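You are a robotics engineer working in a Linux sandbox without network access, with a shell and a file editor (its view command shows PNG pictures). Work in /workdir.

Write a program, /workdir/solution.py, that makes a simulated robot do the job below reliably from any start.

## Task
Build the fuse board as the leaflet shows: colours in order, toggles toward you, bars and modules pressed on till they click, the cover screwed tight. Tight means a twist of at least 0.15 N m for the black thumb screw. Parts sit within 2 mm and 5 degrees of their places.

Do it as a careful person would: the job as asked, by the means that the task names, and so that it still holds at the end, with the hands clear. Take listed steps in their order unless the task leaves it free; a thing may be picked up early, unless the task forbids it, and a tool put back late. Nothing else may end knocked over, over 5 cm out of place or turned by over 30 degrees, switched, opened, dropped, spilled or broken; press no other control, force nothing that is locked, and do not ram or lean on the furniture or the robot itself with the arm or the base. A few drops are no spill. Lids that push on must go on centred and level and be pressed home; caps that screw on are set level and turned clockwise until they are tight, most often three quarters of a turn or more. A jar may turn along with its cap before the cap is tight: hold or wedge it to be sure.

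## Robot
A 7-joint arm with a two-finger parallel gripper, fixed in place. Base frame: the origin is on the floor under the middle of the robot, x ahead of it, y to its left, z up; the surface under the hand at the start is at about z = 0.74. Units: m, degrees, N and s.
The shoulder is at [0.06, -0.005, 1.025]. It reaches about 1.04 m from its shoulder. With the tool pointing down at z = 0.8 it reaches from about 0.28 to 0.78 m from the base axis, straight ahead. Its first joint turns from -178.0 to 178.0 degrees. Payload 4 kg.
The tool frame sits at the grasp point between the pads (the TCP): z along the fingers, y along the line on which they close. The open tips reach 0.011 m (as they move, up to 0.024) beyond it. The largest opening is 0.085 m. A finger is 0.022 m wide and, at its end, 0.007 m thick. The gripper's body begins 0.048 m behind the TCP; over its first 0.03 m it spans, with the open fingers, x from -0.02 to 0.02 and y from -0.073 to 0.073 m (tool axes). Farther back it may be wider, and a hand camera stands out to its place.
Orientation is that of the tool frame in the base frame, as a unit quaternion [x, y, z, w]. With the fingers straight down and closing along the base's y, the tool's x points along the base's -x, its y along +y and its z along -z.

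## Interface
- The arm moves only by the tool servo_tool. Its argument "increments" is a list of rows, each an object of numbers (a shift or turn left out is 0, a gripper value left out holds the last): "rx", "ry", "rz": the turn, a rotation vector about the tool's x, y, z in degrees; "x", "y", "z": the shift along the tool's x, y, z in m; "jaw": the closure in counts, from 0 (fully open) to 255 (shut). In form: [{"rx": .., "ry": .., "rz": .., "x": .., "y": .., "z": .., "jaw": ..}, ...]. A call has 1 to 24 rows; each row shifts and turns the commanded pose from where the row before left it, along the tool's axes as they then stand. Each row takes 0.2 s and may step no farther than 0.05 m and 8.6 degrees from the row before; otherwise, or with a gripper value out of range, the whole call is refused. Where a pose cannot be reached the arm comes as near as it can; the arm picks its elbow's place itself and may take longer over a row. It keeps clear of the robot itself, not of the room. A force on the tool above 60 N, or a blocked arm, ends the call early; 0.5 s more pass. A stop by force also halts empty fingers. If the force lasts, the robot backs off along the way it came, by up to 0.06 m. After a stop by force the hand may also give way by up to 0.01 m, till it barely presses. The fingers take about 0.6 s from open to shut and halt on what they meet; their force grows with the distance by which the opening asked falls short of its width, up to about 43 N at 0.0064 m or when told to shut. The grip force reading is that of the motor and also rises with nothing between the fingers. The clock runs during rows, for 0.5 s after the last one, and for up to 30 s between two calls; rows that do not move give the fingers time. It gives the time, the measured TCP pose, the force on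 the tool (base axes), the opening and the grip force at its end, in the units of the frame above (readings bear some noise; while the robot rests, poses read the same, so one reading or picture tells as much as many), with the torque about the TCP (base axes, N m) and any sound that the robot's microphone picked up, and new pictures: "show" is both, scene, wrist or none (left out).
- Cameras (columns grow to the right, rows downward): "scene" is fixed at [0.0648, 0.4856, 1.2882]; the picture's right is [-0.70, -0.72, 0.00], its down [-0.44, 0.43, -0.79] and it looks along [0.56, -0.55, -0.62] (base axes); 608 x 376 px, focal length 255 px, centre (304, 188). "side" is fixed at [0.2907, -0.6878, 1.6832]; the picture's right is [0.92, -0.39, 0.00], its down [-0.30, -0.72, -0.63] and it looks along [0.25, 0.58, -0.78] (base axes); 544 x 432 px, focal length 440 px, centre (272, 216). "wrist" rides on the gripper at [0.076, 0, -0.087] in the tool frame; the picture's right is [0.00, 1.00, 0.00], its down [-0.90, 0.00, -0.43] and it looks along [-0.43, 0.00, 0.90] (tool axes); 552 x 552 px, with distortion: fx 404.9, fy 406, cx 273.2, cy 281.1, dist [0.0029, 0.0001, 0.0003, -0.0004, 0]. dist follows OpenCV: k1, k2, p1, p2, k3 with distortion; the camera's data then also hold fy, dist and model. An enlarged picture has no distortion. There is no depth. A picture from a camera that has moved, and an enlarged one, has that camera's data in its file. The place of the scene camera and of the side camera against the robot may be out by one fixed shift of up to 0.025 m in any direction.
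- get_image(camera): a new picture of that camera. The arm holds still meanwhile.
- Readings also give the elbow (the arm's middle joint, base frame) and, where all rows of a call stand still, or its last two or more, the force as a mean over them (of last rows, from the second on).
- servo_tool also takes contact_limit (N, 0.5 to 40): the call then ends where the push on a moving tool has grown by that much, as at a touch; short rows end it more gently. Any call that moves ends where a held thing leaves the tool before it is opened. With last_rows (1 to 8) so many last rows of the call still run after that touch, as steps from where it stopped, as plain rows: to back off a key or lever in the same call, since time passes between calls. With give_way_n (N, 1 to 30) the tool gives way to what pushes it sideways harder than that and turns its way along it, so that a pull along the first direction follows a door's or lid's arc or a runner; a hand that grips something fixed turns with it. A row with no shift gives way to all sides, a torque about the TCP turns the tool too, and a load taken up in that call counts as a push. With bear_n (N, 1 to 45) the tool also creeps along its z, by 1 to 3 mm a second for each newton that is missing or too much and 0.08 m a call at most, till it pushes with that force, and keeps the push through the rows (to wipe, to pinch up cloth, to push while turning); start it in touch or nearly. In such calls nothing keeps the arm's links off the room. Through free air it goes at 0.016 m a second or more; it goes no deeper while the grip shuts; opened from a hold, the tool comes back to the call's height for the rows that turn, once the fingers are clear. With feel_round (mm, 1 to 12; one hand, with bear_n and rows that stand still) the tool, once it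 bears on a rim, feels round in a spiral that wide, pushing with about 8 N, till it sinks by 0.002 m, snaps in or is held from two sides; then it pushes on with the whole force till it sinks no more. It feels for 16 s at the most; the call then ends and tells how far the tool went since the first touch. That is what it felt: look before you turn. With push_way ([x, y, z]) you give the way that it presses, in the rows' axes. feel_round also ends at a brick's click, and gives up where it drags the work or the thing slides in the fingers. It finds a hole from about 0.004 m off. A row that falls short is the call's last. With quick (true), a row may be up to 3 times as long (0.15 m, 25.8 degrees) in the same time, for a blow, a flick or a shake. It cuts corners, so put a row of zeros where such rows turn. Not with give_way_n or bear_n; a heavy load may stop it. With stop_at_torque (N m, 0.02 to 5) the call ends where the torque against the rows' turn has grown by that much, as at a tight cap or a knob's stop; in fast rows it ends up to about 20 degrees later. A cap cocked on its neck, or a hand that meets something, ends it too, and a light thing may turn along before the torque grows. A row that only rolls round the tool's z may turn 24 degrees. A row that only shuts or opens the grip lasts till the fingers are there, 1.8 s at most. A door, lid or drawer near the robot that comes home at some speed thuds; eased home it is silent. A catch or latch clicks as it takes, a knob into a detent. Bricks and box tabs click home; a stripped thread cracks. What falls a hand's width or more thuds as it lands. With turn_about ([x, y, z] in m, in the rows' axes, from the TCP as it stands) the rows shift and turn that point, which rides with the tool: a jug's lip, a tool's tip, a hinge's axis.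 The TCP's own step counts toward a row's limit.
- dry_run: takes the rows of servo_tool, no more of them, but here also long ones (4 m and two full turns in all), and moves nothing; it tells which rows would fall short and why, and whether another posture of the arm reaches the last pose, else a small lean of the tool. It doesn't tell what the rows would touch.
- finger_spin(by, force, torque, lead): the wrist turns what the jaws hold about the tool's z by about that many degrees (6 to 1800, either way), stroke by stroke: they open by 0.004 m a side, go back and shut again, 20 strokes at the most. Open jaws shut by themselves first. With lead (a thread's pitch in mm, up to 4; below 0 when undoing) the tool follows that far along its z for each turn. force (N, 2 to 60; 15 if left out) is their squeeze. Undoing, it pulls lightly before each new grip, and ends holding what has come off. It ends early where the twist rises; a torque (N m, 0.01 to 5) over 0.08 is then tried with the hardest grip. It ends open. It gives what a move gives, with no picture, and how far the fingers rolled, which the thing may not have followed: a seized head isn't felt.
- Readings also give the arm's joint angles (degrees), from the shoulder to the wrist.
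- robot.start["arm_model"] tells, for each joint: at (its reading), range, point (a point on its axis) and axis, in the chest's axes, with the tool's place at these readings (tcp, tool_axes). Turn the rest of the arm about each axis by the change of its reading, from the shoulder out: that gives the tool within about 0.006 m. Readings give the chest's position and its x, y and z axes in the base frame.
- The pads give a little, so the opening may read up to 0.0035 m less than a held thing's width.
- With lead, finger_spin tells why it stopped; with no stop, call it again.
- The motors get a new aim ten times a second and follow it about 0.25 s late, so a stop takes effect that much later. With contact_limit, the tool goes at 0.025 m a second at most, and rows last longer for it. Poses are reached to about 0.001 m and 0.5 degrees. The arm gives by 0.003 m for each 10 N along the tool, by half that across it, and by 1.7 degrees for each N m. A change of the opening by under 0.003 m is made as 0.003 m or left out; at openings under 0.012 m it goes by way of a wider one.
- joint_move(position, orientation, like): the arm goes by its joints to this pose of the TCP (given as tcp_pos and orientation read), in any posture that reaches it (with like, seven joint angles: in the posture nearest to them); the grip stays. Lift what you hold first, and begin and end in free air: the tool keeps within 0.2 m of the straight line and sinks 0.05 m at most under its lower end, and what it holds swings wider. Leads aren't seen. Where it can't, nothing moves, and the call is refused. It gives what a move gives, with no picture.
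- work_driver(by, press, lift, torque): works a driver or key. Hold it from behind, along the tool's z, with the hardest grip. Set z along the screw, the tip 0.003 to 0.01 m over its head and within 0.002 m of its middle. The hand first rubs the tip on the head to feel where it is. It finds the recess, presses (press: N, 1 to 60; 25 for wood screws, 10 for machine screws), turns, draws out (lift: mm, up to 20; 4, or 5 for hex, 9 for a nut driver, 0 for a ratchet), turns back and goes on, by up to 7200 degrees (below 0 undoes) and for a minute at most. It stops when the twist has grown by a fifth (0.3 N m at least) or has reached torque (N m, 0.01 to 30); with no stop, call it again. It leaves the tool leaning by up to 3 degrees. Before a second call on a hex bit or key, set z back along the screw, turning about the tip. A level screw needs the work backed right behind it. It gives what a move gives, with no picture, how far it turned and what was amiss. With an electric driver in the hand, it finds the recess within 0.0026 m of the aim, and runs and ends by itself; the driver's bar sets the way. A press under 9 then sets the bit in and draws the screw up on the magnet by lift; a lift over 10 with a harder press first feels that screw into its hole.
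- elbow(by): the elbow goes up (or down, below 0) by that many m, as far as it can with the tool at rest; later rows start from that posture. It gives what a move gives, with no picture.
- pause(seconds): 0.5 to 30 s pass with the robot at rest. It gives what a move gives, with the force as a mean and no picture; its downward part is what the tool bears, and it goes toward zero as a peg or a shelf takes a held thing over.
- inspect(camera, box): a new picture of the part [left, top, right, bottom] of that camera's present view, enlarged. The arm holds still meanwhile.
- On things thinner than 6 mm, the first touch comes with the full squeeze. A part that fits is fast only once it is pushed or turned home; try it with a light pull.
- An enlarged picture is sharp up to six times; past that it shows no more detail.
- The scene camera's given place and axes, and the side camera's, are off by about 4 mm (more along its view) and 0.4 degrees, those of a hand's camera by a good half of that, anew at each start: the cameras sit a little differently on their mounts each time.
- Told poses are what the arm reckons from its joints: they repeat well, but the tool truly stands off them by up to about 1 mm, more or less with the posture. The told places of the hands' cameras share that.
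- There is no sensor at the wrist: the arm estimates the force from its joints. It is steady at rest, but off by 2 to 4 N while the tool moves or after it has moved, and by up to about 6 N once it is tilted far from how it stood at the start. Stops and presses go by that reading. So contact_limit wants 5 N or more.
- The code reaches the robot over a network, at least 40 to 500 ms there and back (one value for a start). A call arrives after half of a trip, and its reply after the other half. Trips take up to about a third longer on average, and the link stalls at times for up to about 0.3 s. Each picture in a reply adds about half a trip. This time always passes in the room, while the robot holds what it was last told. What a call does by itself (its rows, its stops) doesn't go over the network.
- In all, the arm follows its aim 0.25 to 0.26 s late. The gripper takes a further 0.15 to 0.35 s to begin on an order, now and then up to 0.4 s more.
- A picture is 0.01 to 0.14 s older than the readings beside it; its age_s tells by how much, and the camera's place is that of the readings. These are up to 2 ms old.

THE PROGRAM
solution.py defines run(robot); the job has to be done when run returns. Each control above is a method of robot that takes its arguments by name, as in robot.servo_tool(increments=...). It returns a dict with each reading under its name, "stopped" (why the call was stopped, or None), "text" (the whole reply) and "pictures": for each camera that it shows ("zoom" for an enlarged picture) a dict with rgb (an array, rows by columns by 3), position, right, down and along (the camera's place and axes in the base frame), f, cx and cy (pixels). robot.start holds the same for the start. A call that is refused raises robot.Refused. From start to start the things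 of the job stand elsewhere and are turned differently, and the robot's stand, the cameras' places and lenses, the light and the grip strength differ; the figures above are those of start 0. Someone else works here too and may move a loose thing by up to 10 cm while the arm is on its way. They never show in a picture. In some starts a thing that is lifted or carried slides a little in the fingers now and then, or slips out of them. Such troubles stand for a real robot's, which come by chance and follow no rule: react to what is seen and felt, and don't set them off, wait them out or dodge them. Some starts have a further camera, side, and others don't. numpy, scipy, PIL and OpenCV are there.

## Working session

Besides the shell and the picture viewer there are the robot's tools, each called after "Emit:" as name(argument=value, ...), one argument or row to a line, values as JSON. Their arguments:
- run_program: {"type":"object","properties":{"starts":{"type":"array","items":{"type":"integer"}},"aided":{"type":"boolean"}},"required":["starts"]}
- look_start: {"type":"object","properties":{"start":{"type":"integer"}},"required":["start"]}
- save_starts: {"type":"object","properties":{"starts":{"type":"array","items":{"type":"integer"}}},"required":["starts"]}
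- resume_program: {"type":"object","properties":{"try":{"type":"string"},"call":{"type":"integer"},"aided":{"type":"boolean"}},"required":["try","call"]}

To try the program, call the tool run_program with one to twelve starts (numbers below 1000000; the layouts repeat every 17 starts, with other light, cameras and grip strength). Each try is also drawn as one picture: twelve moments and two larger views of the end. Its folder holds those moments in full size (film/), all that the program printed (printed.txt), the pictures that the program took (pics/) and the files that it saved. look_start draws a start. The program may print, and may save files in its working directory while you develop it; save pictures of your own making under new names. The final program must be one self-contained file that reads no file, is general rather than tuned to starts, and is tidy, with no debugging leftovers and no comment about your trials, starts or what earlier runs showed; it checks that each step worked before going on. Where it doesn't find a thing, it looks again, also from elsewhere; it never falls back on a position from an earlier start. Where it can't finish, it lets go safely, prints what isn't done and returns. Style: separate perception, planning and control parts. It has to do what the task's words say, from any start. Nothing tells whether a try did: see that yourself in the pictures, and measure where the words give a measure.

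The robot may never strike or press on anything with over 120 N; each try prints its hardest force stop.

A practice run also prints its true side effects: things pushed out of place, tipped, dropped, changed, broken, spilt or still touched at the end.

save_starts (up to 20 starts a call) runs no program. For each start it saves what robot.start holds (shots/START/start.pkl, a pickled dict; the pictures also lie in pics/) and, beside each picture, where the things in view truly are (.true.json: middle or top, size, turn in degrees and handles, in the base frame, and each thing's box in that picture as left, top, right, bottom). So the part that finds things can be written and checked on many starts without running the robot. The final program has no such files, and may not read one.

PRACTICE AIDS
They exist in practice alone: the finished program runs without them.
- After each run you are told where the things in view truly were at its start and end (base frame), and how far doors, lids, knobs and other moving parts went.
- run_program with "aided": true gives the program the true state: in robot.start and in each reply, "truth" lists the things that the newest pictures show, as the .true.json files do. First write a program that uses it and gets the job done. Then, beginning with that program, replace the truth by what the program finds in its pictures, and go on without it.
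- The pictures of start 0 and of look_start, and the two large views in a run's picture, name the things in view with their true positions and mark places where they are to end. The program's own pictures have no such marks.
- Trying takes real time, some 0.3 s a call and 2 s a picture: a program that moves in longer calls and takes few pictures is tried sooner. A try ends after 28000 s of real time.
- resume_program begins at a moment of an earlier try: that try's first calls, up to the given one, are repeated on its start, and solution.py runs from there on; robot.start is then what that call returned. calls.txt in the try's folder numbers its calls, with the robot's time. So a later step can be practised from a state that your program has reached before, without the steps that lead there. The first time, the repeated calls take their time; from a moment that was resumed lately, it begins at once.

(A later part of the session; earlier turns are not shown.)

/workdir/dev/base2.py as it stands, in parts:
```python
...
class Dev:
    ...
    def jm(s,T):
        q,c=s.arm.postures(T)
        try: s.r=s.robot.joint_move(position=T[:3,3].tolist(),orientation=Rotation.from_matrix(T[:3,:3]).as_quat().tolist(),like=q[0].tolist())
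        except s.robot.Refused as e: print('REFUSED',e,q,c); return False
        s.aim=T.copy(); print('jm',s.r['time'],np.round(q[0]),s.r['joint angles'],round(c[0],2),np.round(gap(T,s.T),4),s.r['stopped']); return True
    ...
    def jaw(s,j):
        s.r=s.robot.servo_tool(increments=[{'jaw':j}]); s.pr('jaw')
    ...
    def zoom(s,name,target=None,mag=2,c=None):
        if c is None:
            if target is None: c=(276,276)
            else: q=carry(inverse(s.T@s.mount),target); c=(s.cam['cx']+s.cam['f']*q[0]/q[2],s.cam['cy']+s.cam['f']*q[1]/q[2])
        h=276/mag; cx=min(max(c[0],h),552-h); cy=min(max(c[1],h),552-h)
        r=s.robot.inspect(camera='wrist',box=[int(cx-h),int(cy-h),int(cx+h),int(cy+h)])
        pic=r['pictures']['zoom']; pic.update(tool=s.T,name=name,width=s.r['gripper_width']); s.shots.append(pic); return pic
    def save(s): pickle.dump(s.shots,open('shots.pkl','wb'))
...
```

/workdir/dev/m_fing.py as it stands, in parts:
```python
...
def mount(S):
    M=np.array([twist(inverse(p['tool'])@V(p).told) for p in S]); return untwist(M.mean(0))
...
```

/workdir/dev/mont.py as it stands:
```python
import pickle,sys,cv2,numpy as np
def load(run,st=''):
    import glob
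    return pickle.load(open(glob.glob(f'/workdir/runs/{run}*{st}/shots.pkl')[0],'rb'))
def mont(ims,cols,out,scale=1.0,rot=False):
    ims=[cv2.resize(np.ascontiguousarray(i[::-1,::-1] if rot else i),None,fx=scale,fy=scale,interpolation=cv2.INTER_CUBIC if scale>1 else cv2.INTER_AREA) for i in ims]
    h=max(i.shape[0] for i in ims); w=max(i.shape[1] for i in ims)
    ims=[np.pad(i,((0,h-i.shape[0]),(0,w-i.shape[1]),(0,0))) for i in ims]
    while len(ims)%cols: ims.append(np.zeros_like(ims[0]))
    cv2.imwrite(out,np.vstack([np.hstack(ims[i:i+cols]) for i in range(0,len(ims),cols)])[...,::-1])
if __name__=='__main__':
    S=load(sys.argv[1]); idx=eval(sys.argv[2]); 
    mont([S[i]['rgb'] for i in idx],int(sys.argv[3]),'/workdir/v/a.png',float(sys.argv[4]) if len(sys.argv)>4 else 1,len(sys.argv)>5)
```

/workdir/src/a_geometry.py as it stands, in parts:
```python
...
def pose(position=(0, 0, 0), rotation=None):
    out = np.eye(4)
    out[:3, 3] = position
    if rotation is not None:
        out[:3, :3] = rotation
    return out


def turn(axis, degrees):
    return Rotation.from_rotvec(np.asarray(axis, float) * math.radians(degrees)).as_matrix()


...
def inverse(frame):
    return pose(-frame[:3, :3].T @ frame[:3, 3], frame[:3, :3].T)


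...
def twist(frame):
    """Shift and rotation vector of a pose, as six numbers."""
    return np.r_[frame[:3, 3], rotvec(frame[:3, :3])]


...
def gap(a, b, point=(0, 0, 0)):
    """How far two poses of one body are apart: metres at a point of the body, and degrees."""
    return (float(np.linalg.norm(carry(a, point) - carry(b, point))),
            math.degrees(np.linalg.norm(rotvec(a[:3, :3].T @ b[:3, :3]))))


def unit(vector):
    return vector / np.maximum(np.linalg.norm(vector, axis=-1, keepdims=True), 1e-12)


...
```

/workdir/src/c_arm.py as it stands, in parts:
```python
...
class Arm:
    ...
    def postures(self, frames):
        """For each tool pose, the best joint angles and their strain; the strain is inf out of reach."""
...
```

View /workdir/v/a.png

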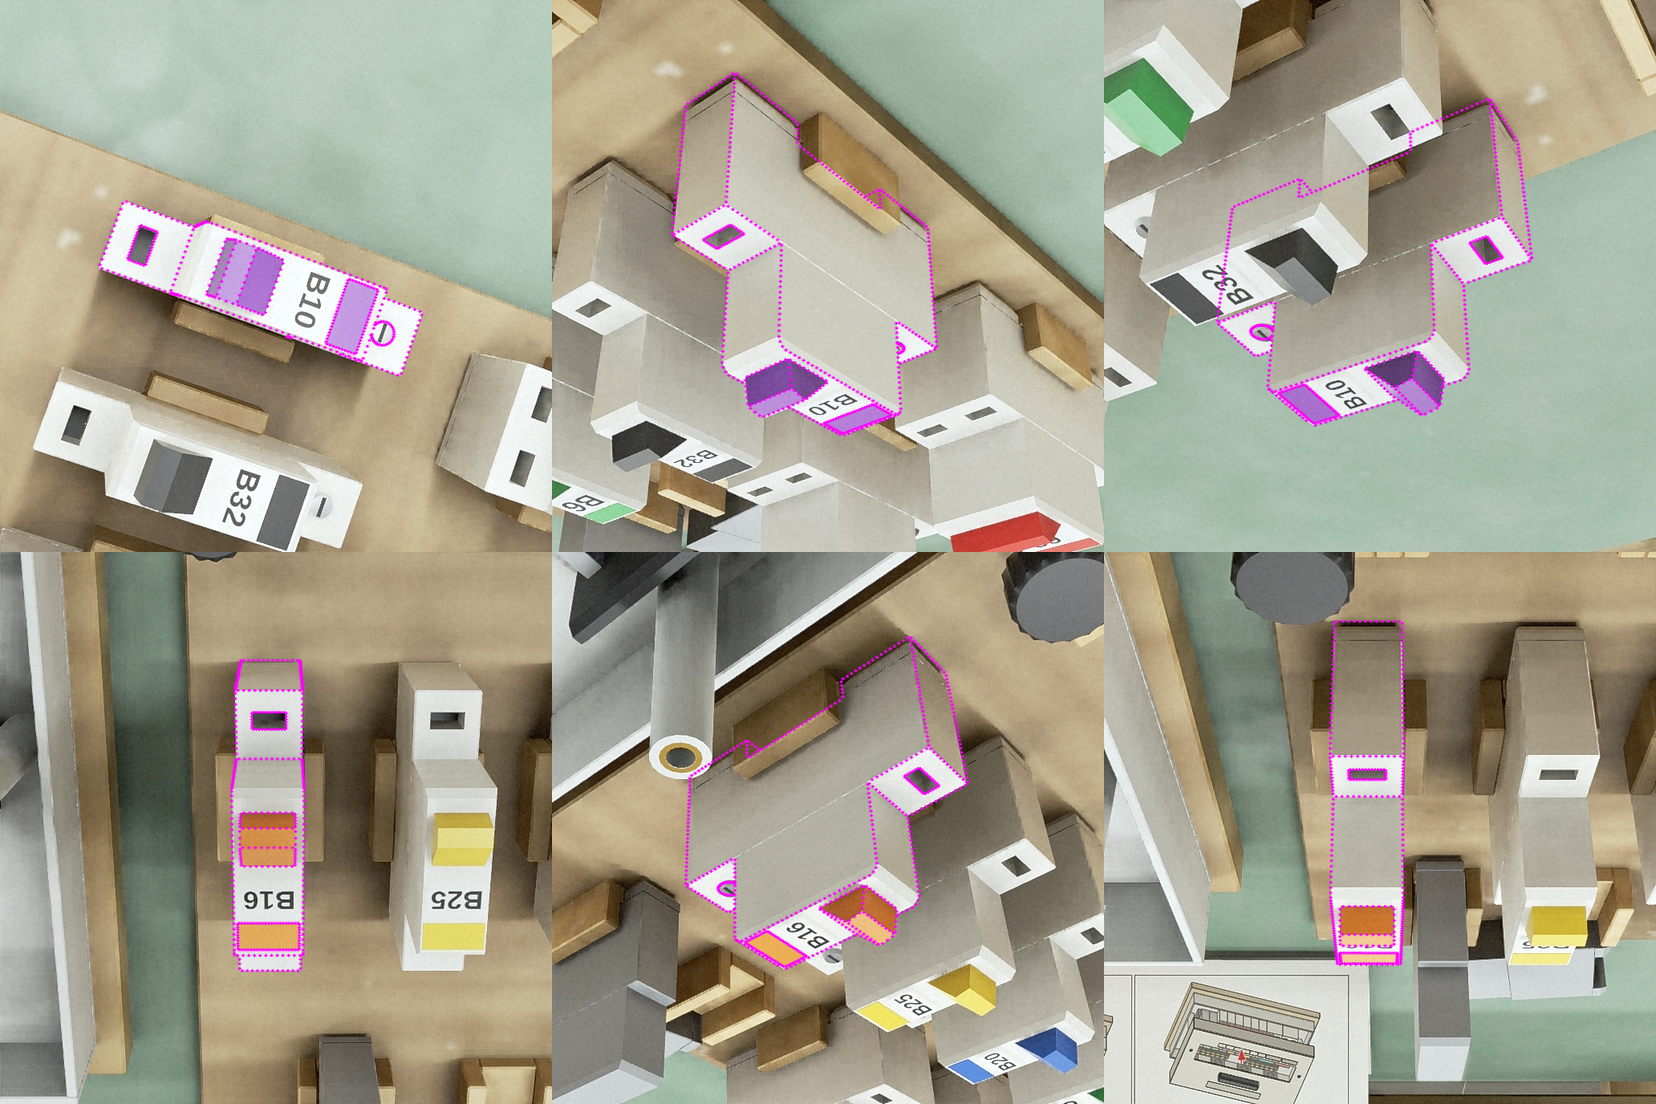

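```bash
cd /workdir && python - <<'EOF'
import sys; sys.path.insert(0,'dev')
from mont import *
S=load('008','start4'); S2=load('008','start15')
mont([S[i]['rgb'] for i in (4,5,6,8,9,10)]+[S2[i]['rgb'] for i in (4,5,6,8,9,12)],4,'v/a.png',0.8)
import pickle
for st in (4,15):
    import json,glob
    t=json.load(open(glob.glob(f'shots/{st}/pics/*scene.true.json')[0]))
    t=t if isinstance(t,list) else t['things']
    for k in t:
        if k.get('tilt'): print(st,{a:b for a,b in k.items() if a!='box'})
EOF
```

```text
4 {'name': 'red isolator module', 'centre': [0.794, 0.347, 0.763], 'size': [0.036, 0.082, 0.078], 'yaw': 0.0, 'tilt': 94, 'foot_top_z': [0.738, 0.789]}
4 {'name': 'grey blank module', 'centre': [0.767, 0.217, 0.758], 'size': [0.018, 0.054, 0.07], 'yaw': -1.0, 'tilt': 90, 'foot_top_z': [0.749, 0.767]}
4 {'name': 'grey blank module', 'centre': [0.702, 0.105, 0.758], 'size': [0.018, 0.054, 0.07], 'yaw': -93.0, 'tilt': 90, 'foot_top_z': [0.749, 0.767]}
15 {'name': 'black cable entry', 'centre': [0.492, -0.177, 0.758], 'size': [0.03, 0.014, 0.026], 'yaw': -111.0, 'tilt': 25, 'foot_top_z': [0.74, 0.776]}
15 {'name': 'black cable entry', 'centre': [0.518, -0.301, 0.762], 'size': [0.03, 0.014, 0.026], 'yaw': -87.0, 'tilt': 61, 'foot_top_z': [0.749, 0.775]}
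15 {'name': 'black cable entry', 'centre': [0.528, -0.501, 0.747], 'size': [0.03, 0.014, 0.026], 'yaw': 37.0, 'tilt': 90, 'foot_top_z': [0.74, 0.754]}
15 {'name': 'grey blank module', 'centre': [0.706, 0.151, 0.758], 'size': [0.018, 0.054, 0.07], 'yaw': -53.0, 'tilt': 90, 'foot_top_z': [0.749, 0.767]}
```

View /workdir/v/a.png

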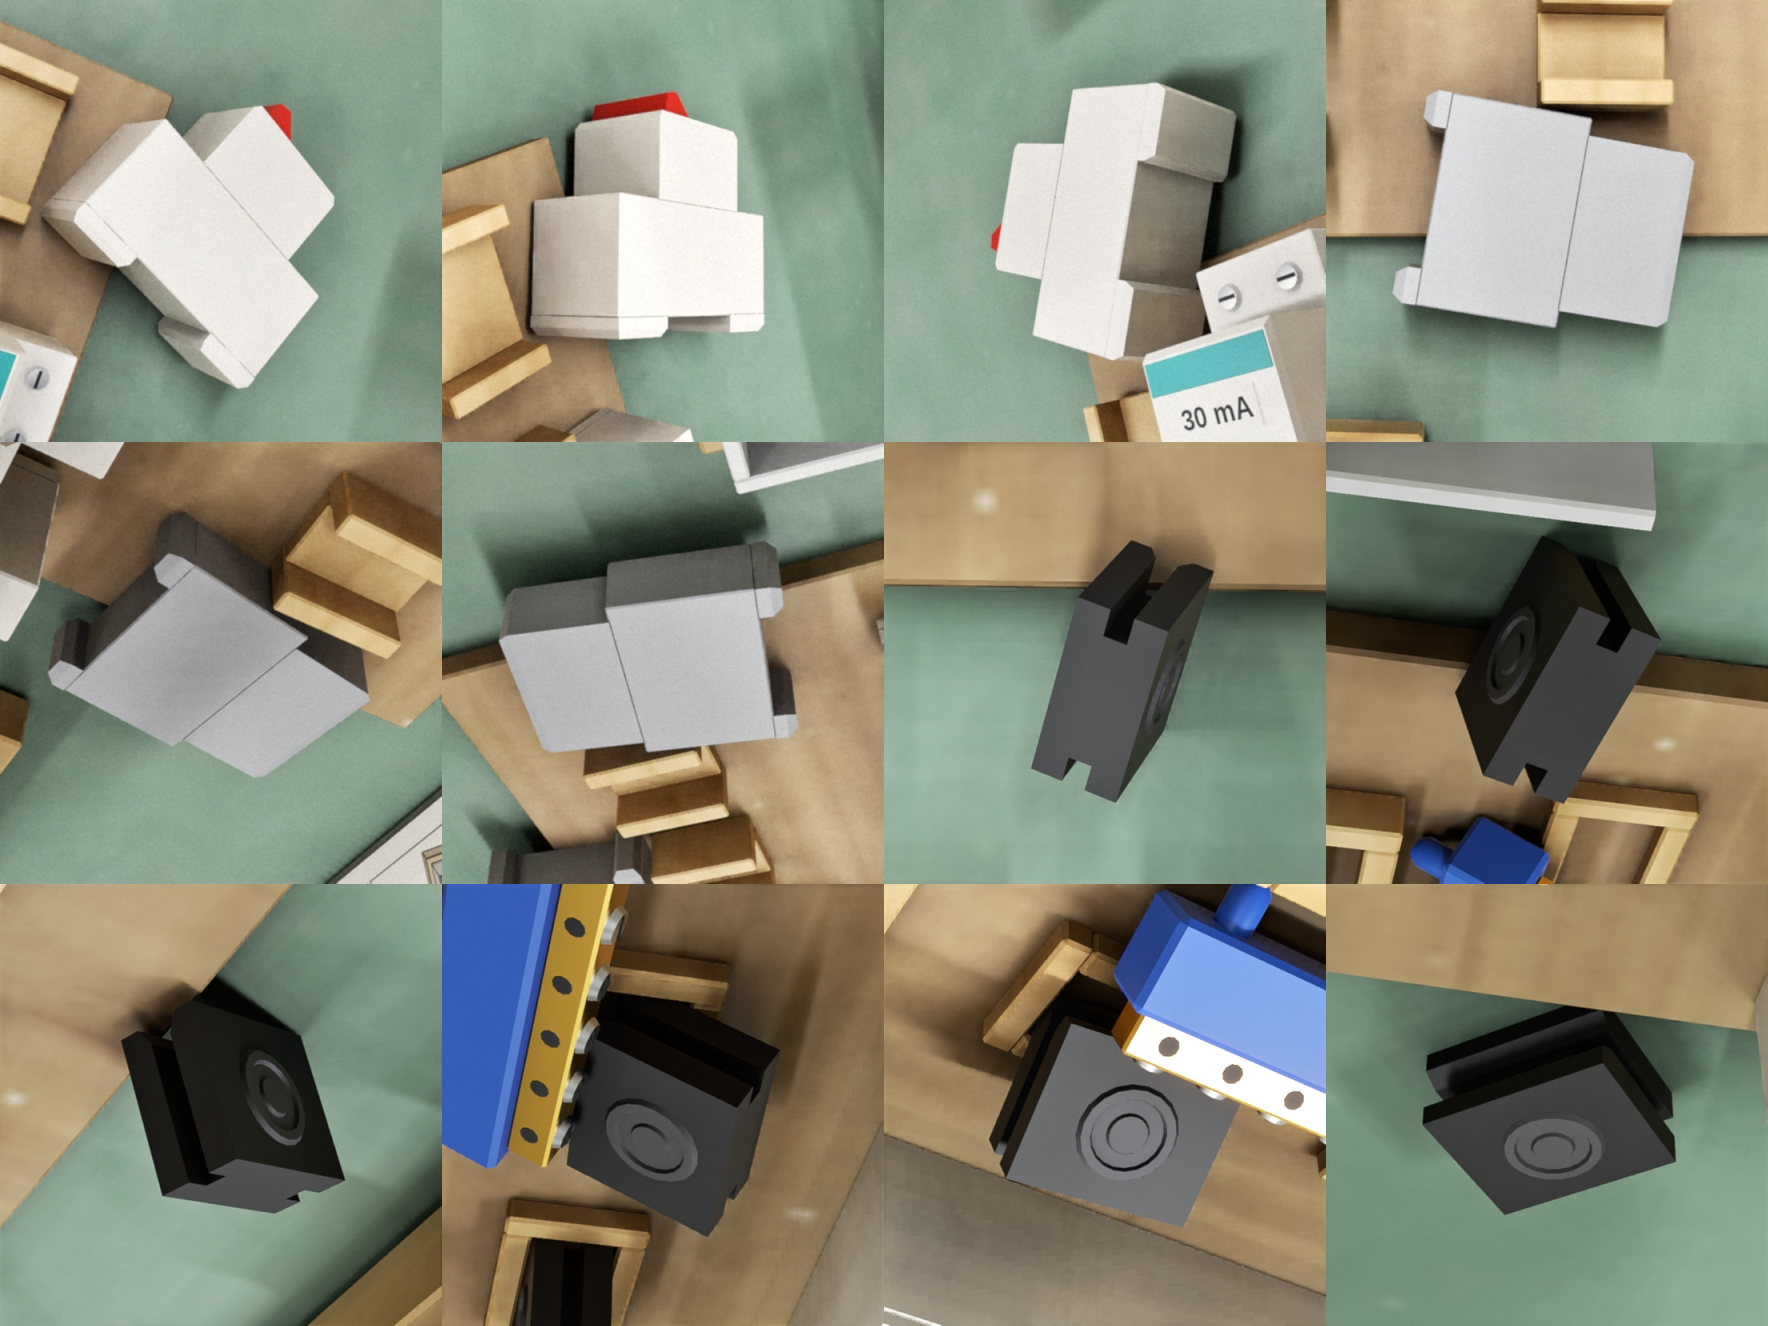

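```bash
cd /workdir && python - <<'EOF'
import sys,pickle; sys.path.insert(0,'dev')
from mont import *
S=load('008','start4'); p=S[5]; print({k:v for k,v in p.items() if k!='rgb'})
s=pickle.load(open('shots/0/start.pkl','rb')); print({k:v for k,v in s['pictures']['wrist'].items() if k!='rgb'}); print(s['arm_model'])
for st in range(17):
    s=pickle.load(open(f'shots/{st}/start.pkl','rb')); print(st,s['tcp_pos'],s['chest position'],s['chest axes'][0],[round(a) for a in s['joint angles']],list(s['pictures']))
EOF
```

```text
{'position': array([0.608 , 0.4137, 0.9623]), 'right': array([ 0.6631, -0.2424,  0.7082]), 'down': array([-0.3409, -0.94  , -0.0025]), 'along': array([ 0.6663, -0.2398, -0.7061]), 'f': 1011.5, 'cx': 277.5, 'cy': 272.5, 'age_s': 0.103, 'tool': array([[ 0.019977  ,  0.66340049,  0.7479978 ,  0.6714    ],
       [ 0.95137329, -0.2426336 ,  0.18978353,  0.3592    ],
       [ 0.30739189,  0.70783382, -0.6359886 ,  0.884     ],
       [ 0.        ,  0.        ,  0.        ,  1.        ]]), 'name': 'iso', 'width': 0.0848}
{'position': array([0.3236, 0.1897, 1.1523]), 'right': array([0.0026, 1.    , 0.    ]), 'down': array([ 0.9031, -0.0023,  0.4293]), 'along': array([ 0.4293, -0.0011, -0.9031]), 'f': 404.9, 'cx': 273.2, 'cy': 281.1, 'fy': 406.0, 'dist': array([ 0.0029,  0.0001,  0.0003, -0.0004,  0.    ]), 'model': 'radial', 'age_s': 0.043}
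{'at': [0.17, 14.31, -37.3, 89.58, 8.76, 79.12, 141.64], 'range': [[-175.0, 175.0], [-126.0, 126.0], [-175.0, 175.0], [2.0, 145.0], [-175.0, 175.0], [-117.0, 117.0], [-175.0, 175.0]], 'point': [[0.06, 0.0, -0.1284], [0.06, -0.0054, 0.0], [0.112, -0.0116, 0.2039], [0.1603, -0.0064, 0.4087], [0.3172, 0.1255, 0.3701], [0.3987, 0.19, 0.35], [0.3985, 0.1901, 0.1826]], 'axis': [[0.0, 0.0, 1.0], [-0.003, 1.0, 0.0], [-0.2471, -0.0007, -0.969], [-0.5895, 0.7938, 0.1498], [-0.7708, -0.6082, 0.1895], [-0.6194, 0.7851, 0.0002], [0.0007, 0.0004, 1.0]], 'slides': [False, False, False, False, False, False, False], 'tcp': [0.3984, 0.19, 0.0405], 'tool_axes': [[-1.0, 0.0015, 0.0007], [0.0015, 1.0, -0.0004], [-0.0007, -0.0004, -1.0]]}
0 [0.3985, 0.1899, 1.0651] [-0.0001, -0.0, 1.0248] [1.0, 0.0, 0.0] [0, 14, -37, 90, 9, 79, 142] ['scene', 'wrist', 'side']
1 [0.4703, 0.1258, 1.0761] [0.0001, 0.0001, 1.0248] [1.0, -0.0002, 0.0] [-21, 27, -61, 80, 23, 86, 142] ['scene', 'wrist', 'side']
2 [0.4534, -0.0766, 1.0554] [-0.0001, 0.0002, 1.0246] [1.0, -0.0002, 0.0] [10, 13, 26, 91, -6, 77, -162] ['scene', 'wrist', 'side']
3 [0.4551, 0.2975, 1.0475] [0.0001, 0.0002, 1.0249] [1.0, -0.0002, 0.0] [31, 26, -10, 72, 4, 82, 140] ['scene', 'wrist', 'side']
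4 [0.5018, -0.1804, 1.0016] [-0.0, 0.0002, 1.0247] [1.0, -0.0002, 0.0] [4, 28, 41, 84, -19, 75, -141] ['scene', 'wrist', 'side']
5 [0.5065, -0.0044, 1.0698] [-0.0, 0.0001, 1.0247] [1.0, -0.0002, 0.0] [133, -44, 87, 81, 45, 98, 141] ['scene', 'wrist', 'side']
6 [0.4766, -0.1163, 1.0664] [-0.0001, 0.0001, 1.0248] [1.0, -0.0002, 0.0] [10, 18, 36, 84, -11, 81, -154] ['scene', 'wrist', 'side']
7 [0.5079, -0.1927, 1.0126] [0.0, 0.0002, 1.0248] [1.0, -0.0002, 0.0] [1, 29, 41, 80, -19, 78, -140] ['scene', 'wrist', 'side']
8 [0.2607, 0.379, 0.9951] [-0.0001, -0.0, 1.0249] [1.0, 0.0, 0.0] [62, 19, 0, 93, 0, 68, 118] ['scene', 'wrist', 'side']
9 [0.4276, 0.1679, 1.0971] [-0.0001, 0.0001, 1.0249] [1.0, -0.0002, 0.0] [3, 15, -29, 82, 7, 85, 148] ['scene', 'wrist', 'side']
10 [0.4491, 0.099, 1.0492] [0.0002, 0.0, 1.0247] [1.0, -0.0002, 0.0] [-30, 25, -64, 89, 22, 80, 143] ['scene', 'wrist', 'side']
11 [0.4267, 0.1448, 1.0561] [0.0, -0.0001, 1.0248] [1.0, -0.0002, 0.0] [-18, 19, -54, 90, 16, 79, 143] ['scene', 'wrist', 'side']
12 [0.4167, 0.1949, 1.0153] [0.0, 0.0, 1.0247] [1.0, -0.0002, 0.0] [-1, 20, -40, 94, 13, 72, 138] ['scene', 'wrist', 'side']
13 [0.2644, 0.3763, 1.0273] [-0.0, 0.0001, 1.0249] [1.0, -0.0002, 0.0] [60, 18, -2, 89, 1, 74, 118] ['scene', 'wrist', 'side']
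14 [0.3279, -0.3229, 1.0311] [0.0, 0.0001, 1.0248] [1.0, 0.0, 0.0] [-49, 16, 2, 90, 0, 74, -129] ['scene', 'wrist', 'side']
15 [0.262, 0.3281, 1.0881] [-0.0002, -0.0, 1.0249] [1.0, 0.0, 0.0] [56, 10, -3, 87, 0, 82, 121] ['scene', 'wrist', 'side']
16 [0.4966, -0.0076, 1.0845] [-0.0, 0.0001, 1.0247] [1.0, -0.0002, 0.0] [132, -43, 85, 81, 44, 100, 141] ['scene', 'wrist', 'side']
```

```bash
cd /workdir && cat > dev/e2.py <<'EOF'
import os,sys
AWAY=np.diag([1.,-1,-1])
def polar(T):
    b=math.atan2(T[1,3],T[0,3]-0.06); R=turn(Z,-math.degrees(b))@T[:3,:3]
    ax=np.cross(-Z,R[:,2]); sw=unit(ax)*math.acos(np.clip(-R[2,2],-1,1))
    tw=AWAY.T@Rotation.from_rotvec(-sw).as_matrix()@R
    return np.r_[b,math.hypot(T[0,3]-0.06,T[1,3]),T[2,3],sw[:2],math.atan2(tw[1,0],tw[0,0])]
def unpolar(v):
    B=turn(Z,math.degrees(v[0]))
    return pose(B@(v[1],0,v[2])+(0.06,0,0),B@Rotation.from_rotvec([v[3],v[4],0]).as_matrix()@AWAY@turn(Z,math.degrees(v[5])))
def travel(d,T):
    a,b=polar(d.aim),polar(T); n=1
    while True:
        P=[unpolar(a+(b-a)*k/n) for k in range(n+1)]
        D=np.array([twist(inverse(p)@q) for p,q in zip(P,P[1:])])
        if np.linalg.norm(D[:,:3],axis=1).max()<0.045 and np.degrees(np.linalg.norm(D[:,3:],axis=1)).max()<8.4: break
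        n+=1
    rows=[dict(zip(('x','y','z','rx','ry','rz'),map(float,np.r_[v[:3],np.degrees(v[3:])]))) for v in D]
    for i in range(0,n,24): d.r=d.robot.servo_tool(increments=rows[i:i+24])
    d.aim=T.copy(); print('tr',d.r['time'],n,np.round(gap(T,d.T),4),np.round(d.arm.postures(T)[0][0]),d.r['joint angles'],d.r['stopped'],d.r['wrist_force'])
def run(robot):
    out=sys.stdout; sys.stdout=open('log.txt','w')
    d=Dev(robot); d.shots.append(dict(name='start',start={k:v for k,v in robot.start.items() if k!='pictures'}))
    t=time.time(); c=time.process_time(); a=np.random.rand(300000)
    for i in range(100): np.sin(a)
    print(os.cpu_count(),os.getcwd(),time.time()-t,time.process_time()-c,file=out)
    def cam(b,r,z,el):
        R=turn(Z,b)@turn(Y,-el)@np.c_[-Y,-X,-Z]
        return pose(turn(Z,b)@(r,0,z)+(0.06,0,0),R)@inverse(d.mount)
    s=1 if d.T[1,3]>0 else -1
    first=True
    for b,r,z,el in [(s*b,0.36,1.16,12) for b in (45,22,0,-22,-45)]+[(s*b,0.66,1.15,0) for b in (-42,-21,0,21,42)]:
        T=cam(b,r,z,el)
        if first:
            if not d.jm(T): print('refused',file=out); travel(d,T)
            first=False
        else: travel(d,T)
        d.zoom('survey',mag=1); print(time.time()-t)
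    travel(d,cam(0,0.45,1.15,55)); d.zoom('leaflet',mag=1.3)
    travel(d,unpolar([0,0.32,0.90,0,0,0])); d.jaw(120); d.zoom('fing',c=(273,400),mag=2)
    d.save(); sys.stdout.flush(); sys.stdout=out
EOF
cat src/a_geometry.py src/c_arm.py dev/base2.py dev/e2.py > solution.py
python - <<'EOF'
exec(open('solution.py').read())
import pickle
s=pickle.load(open('shots/0/start.pkl','rb'))
class R: start=s
d=Dev(R); print(d.mount.round(3))
def cam(b,r,z,el):
    R=turn(Z,b)@turn(Y,-el)@np.c_[-Y,-X,-Z]
    return pose(turn(Z,b)@(r,0,z)+(0.06,0,0),R)@inverse(d.mount)
for a in [(45,.36,1.16,12),(0,.66,1.15,0),(0,.45,1.15,55)]:
    T=cam(*a); print(T[:3,3].round(3),polar(T).round(2),[x.round(1) for x in d.arm.postures(T)],gap(unpolar(polar(T)),T))
EOF
```

```text
[[-0.001 -0.903 -0.429  0.075]
 [ 1.    -0.    -0.    -0.   ]
 [ 0.    -0.429  0.903 -0.087]
 [ 0.     0.     0.     1.   ]]
[0.31  0.25  1.045] [ 0.78  0.35  1.05  0.   -0.65 -0.  ] [array([[ -86. ,   20. , -147.6,  131.8,   37.3,   33.3,  -40.5]]), array([0.1])] (0.0, 0.0044340255617573)
[ 0.69  -0.     1.039] [-0.    0.63  1.04  0.   -0.44 -0.  ] [array([[ 0.6, 27.3, -0. , 77.5,  0.3, 49.8, -0.7]]), array([0.])] (5.421010862427522e-20, 0.006897734764577319)
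[ 0.584 -0.     1.062] [-0.    0.52  1.06  0.   -1.4  -0.  ] [array([[ -51.4,   53.5,  -87.4,  146.4,  152.1,   83.8, -120.5]]), array([inf])] (5.421010862427522e-20, 0.0015518090747019665)
```

```bash
cd /workdir && sed -i 's/(s\*b,0.36,1.16,12)/(s*b,0.44,1.17,3)/; s/(s\*b,0.66,1.15,0)/(s*b,0.69,1.15,0)/; s/cam(0,0.45,1.15,55)/cam(0,0.62,1.1,42)/; s/unpolar(\[0,0.32,0.90,0,0,0\])/unpolar([0,0.36,0.93,0,0,0])/' dev/e2.py && cat src/a_geometry.py src/c_arm.py dev/base2.py dev/e2.py > solution.py
python - <<'EOF'
exec(open('solution.py').read())
import pickle
s=pickle.load(open('shots/0/start.pkl','rb'))
class R: start=s
d=Dev(R)
def cam(b,r,z,el):
    R=turn(Z,b)@turn(Y,-el)@np.c_[-Y,-X,-Z]
    return pose(turn(Z,b)@(r,0,z)+(0.06,0,0),R)@inverse(d.mount)
for T in [cam(*a) for a in [(45,.44,1.17,3),(0,.69,1.15,0),(0,.62,1.1,42)]]+[unpolar([0,0.36,0.93,0,0,0])]:
    print(T[:3,3].round(3),polar(T).round(2),[x.round(1) for x in d.arm.postures(T)])
EOF
(sleep 60; top -b -n 1 | head -20 > /tmp/top.txt) > /dev/null 2>&1 &
```

```text
[0.354 0.294 1.058] [ 0.78  0.42  1.06  0.   -0.5  -0.  ] [array([[ -62.6,    7.4, -115.6,  114.3,   14.9,   41.3,  -15.3]]), array([0.])]
[ 0.72  -0.     1.039] [-0.    0.66  1.04  0.   -0.44 -0.  ] [array([[ 0.5, 31.4,  0. , 70.5,  0.3, 52.6, -0.6]]), array([0.])]
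[ 0.732 -0.     0.997] [-0.    0.67  1.    0.   -1.18 -0.  ] [array([[  0.7,  31.6,   0. , 116.6,  -1.2, -35.6,   0.7]]), array([0.4])]
[0.42 0.   0.93] [ 0.    0.36  0.93  0.   -0.    0.  ] [array([[  0.9,  15.2,   0. , 112.2,   0. ,  52.5,  -0.9]]), array([0.])]
```

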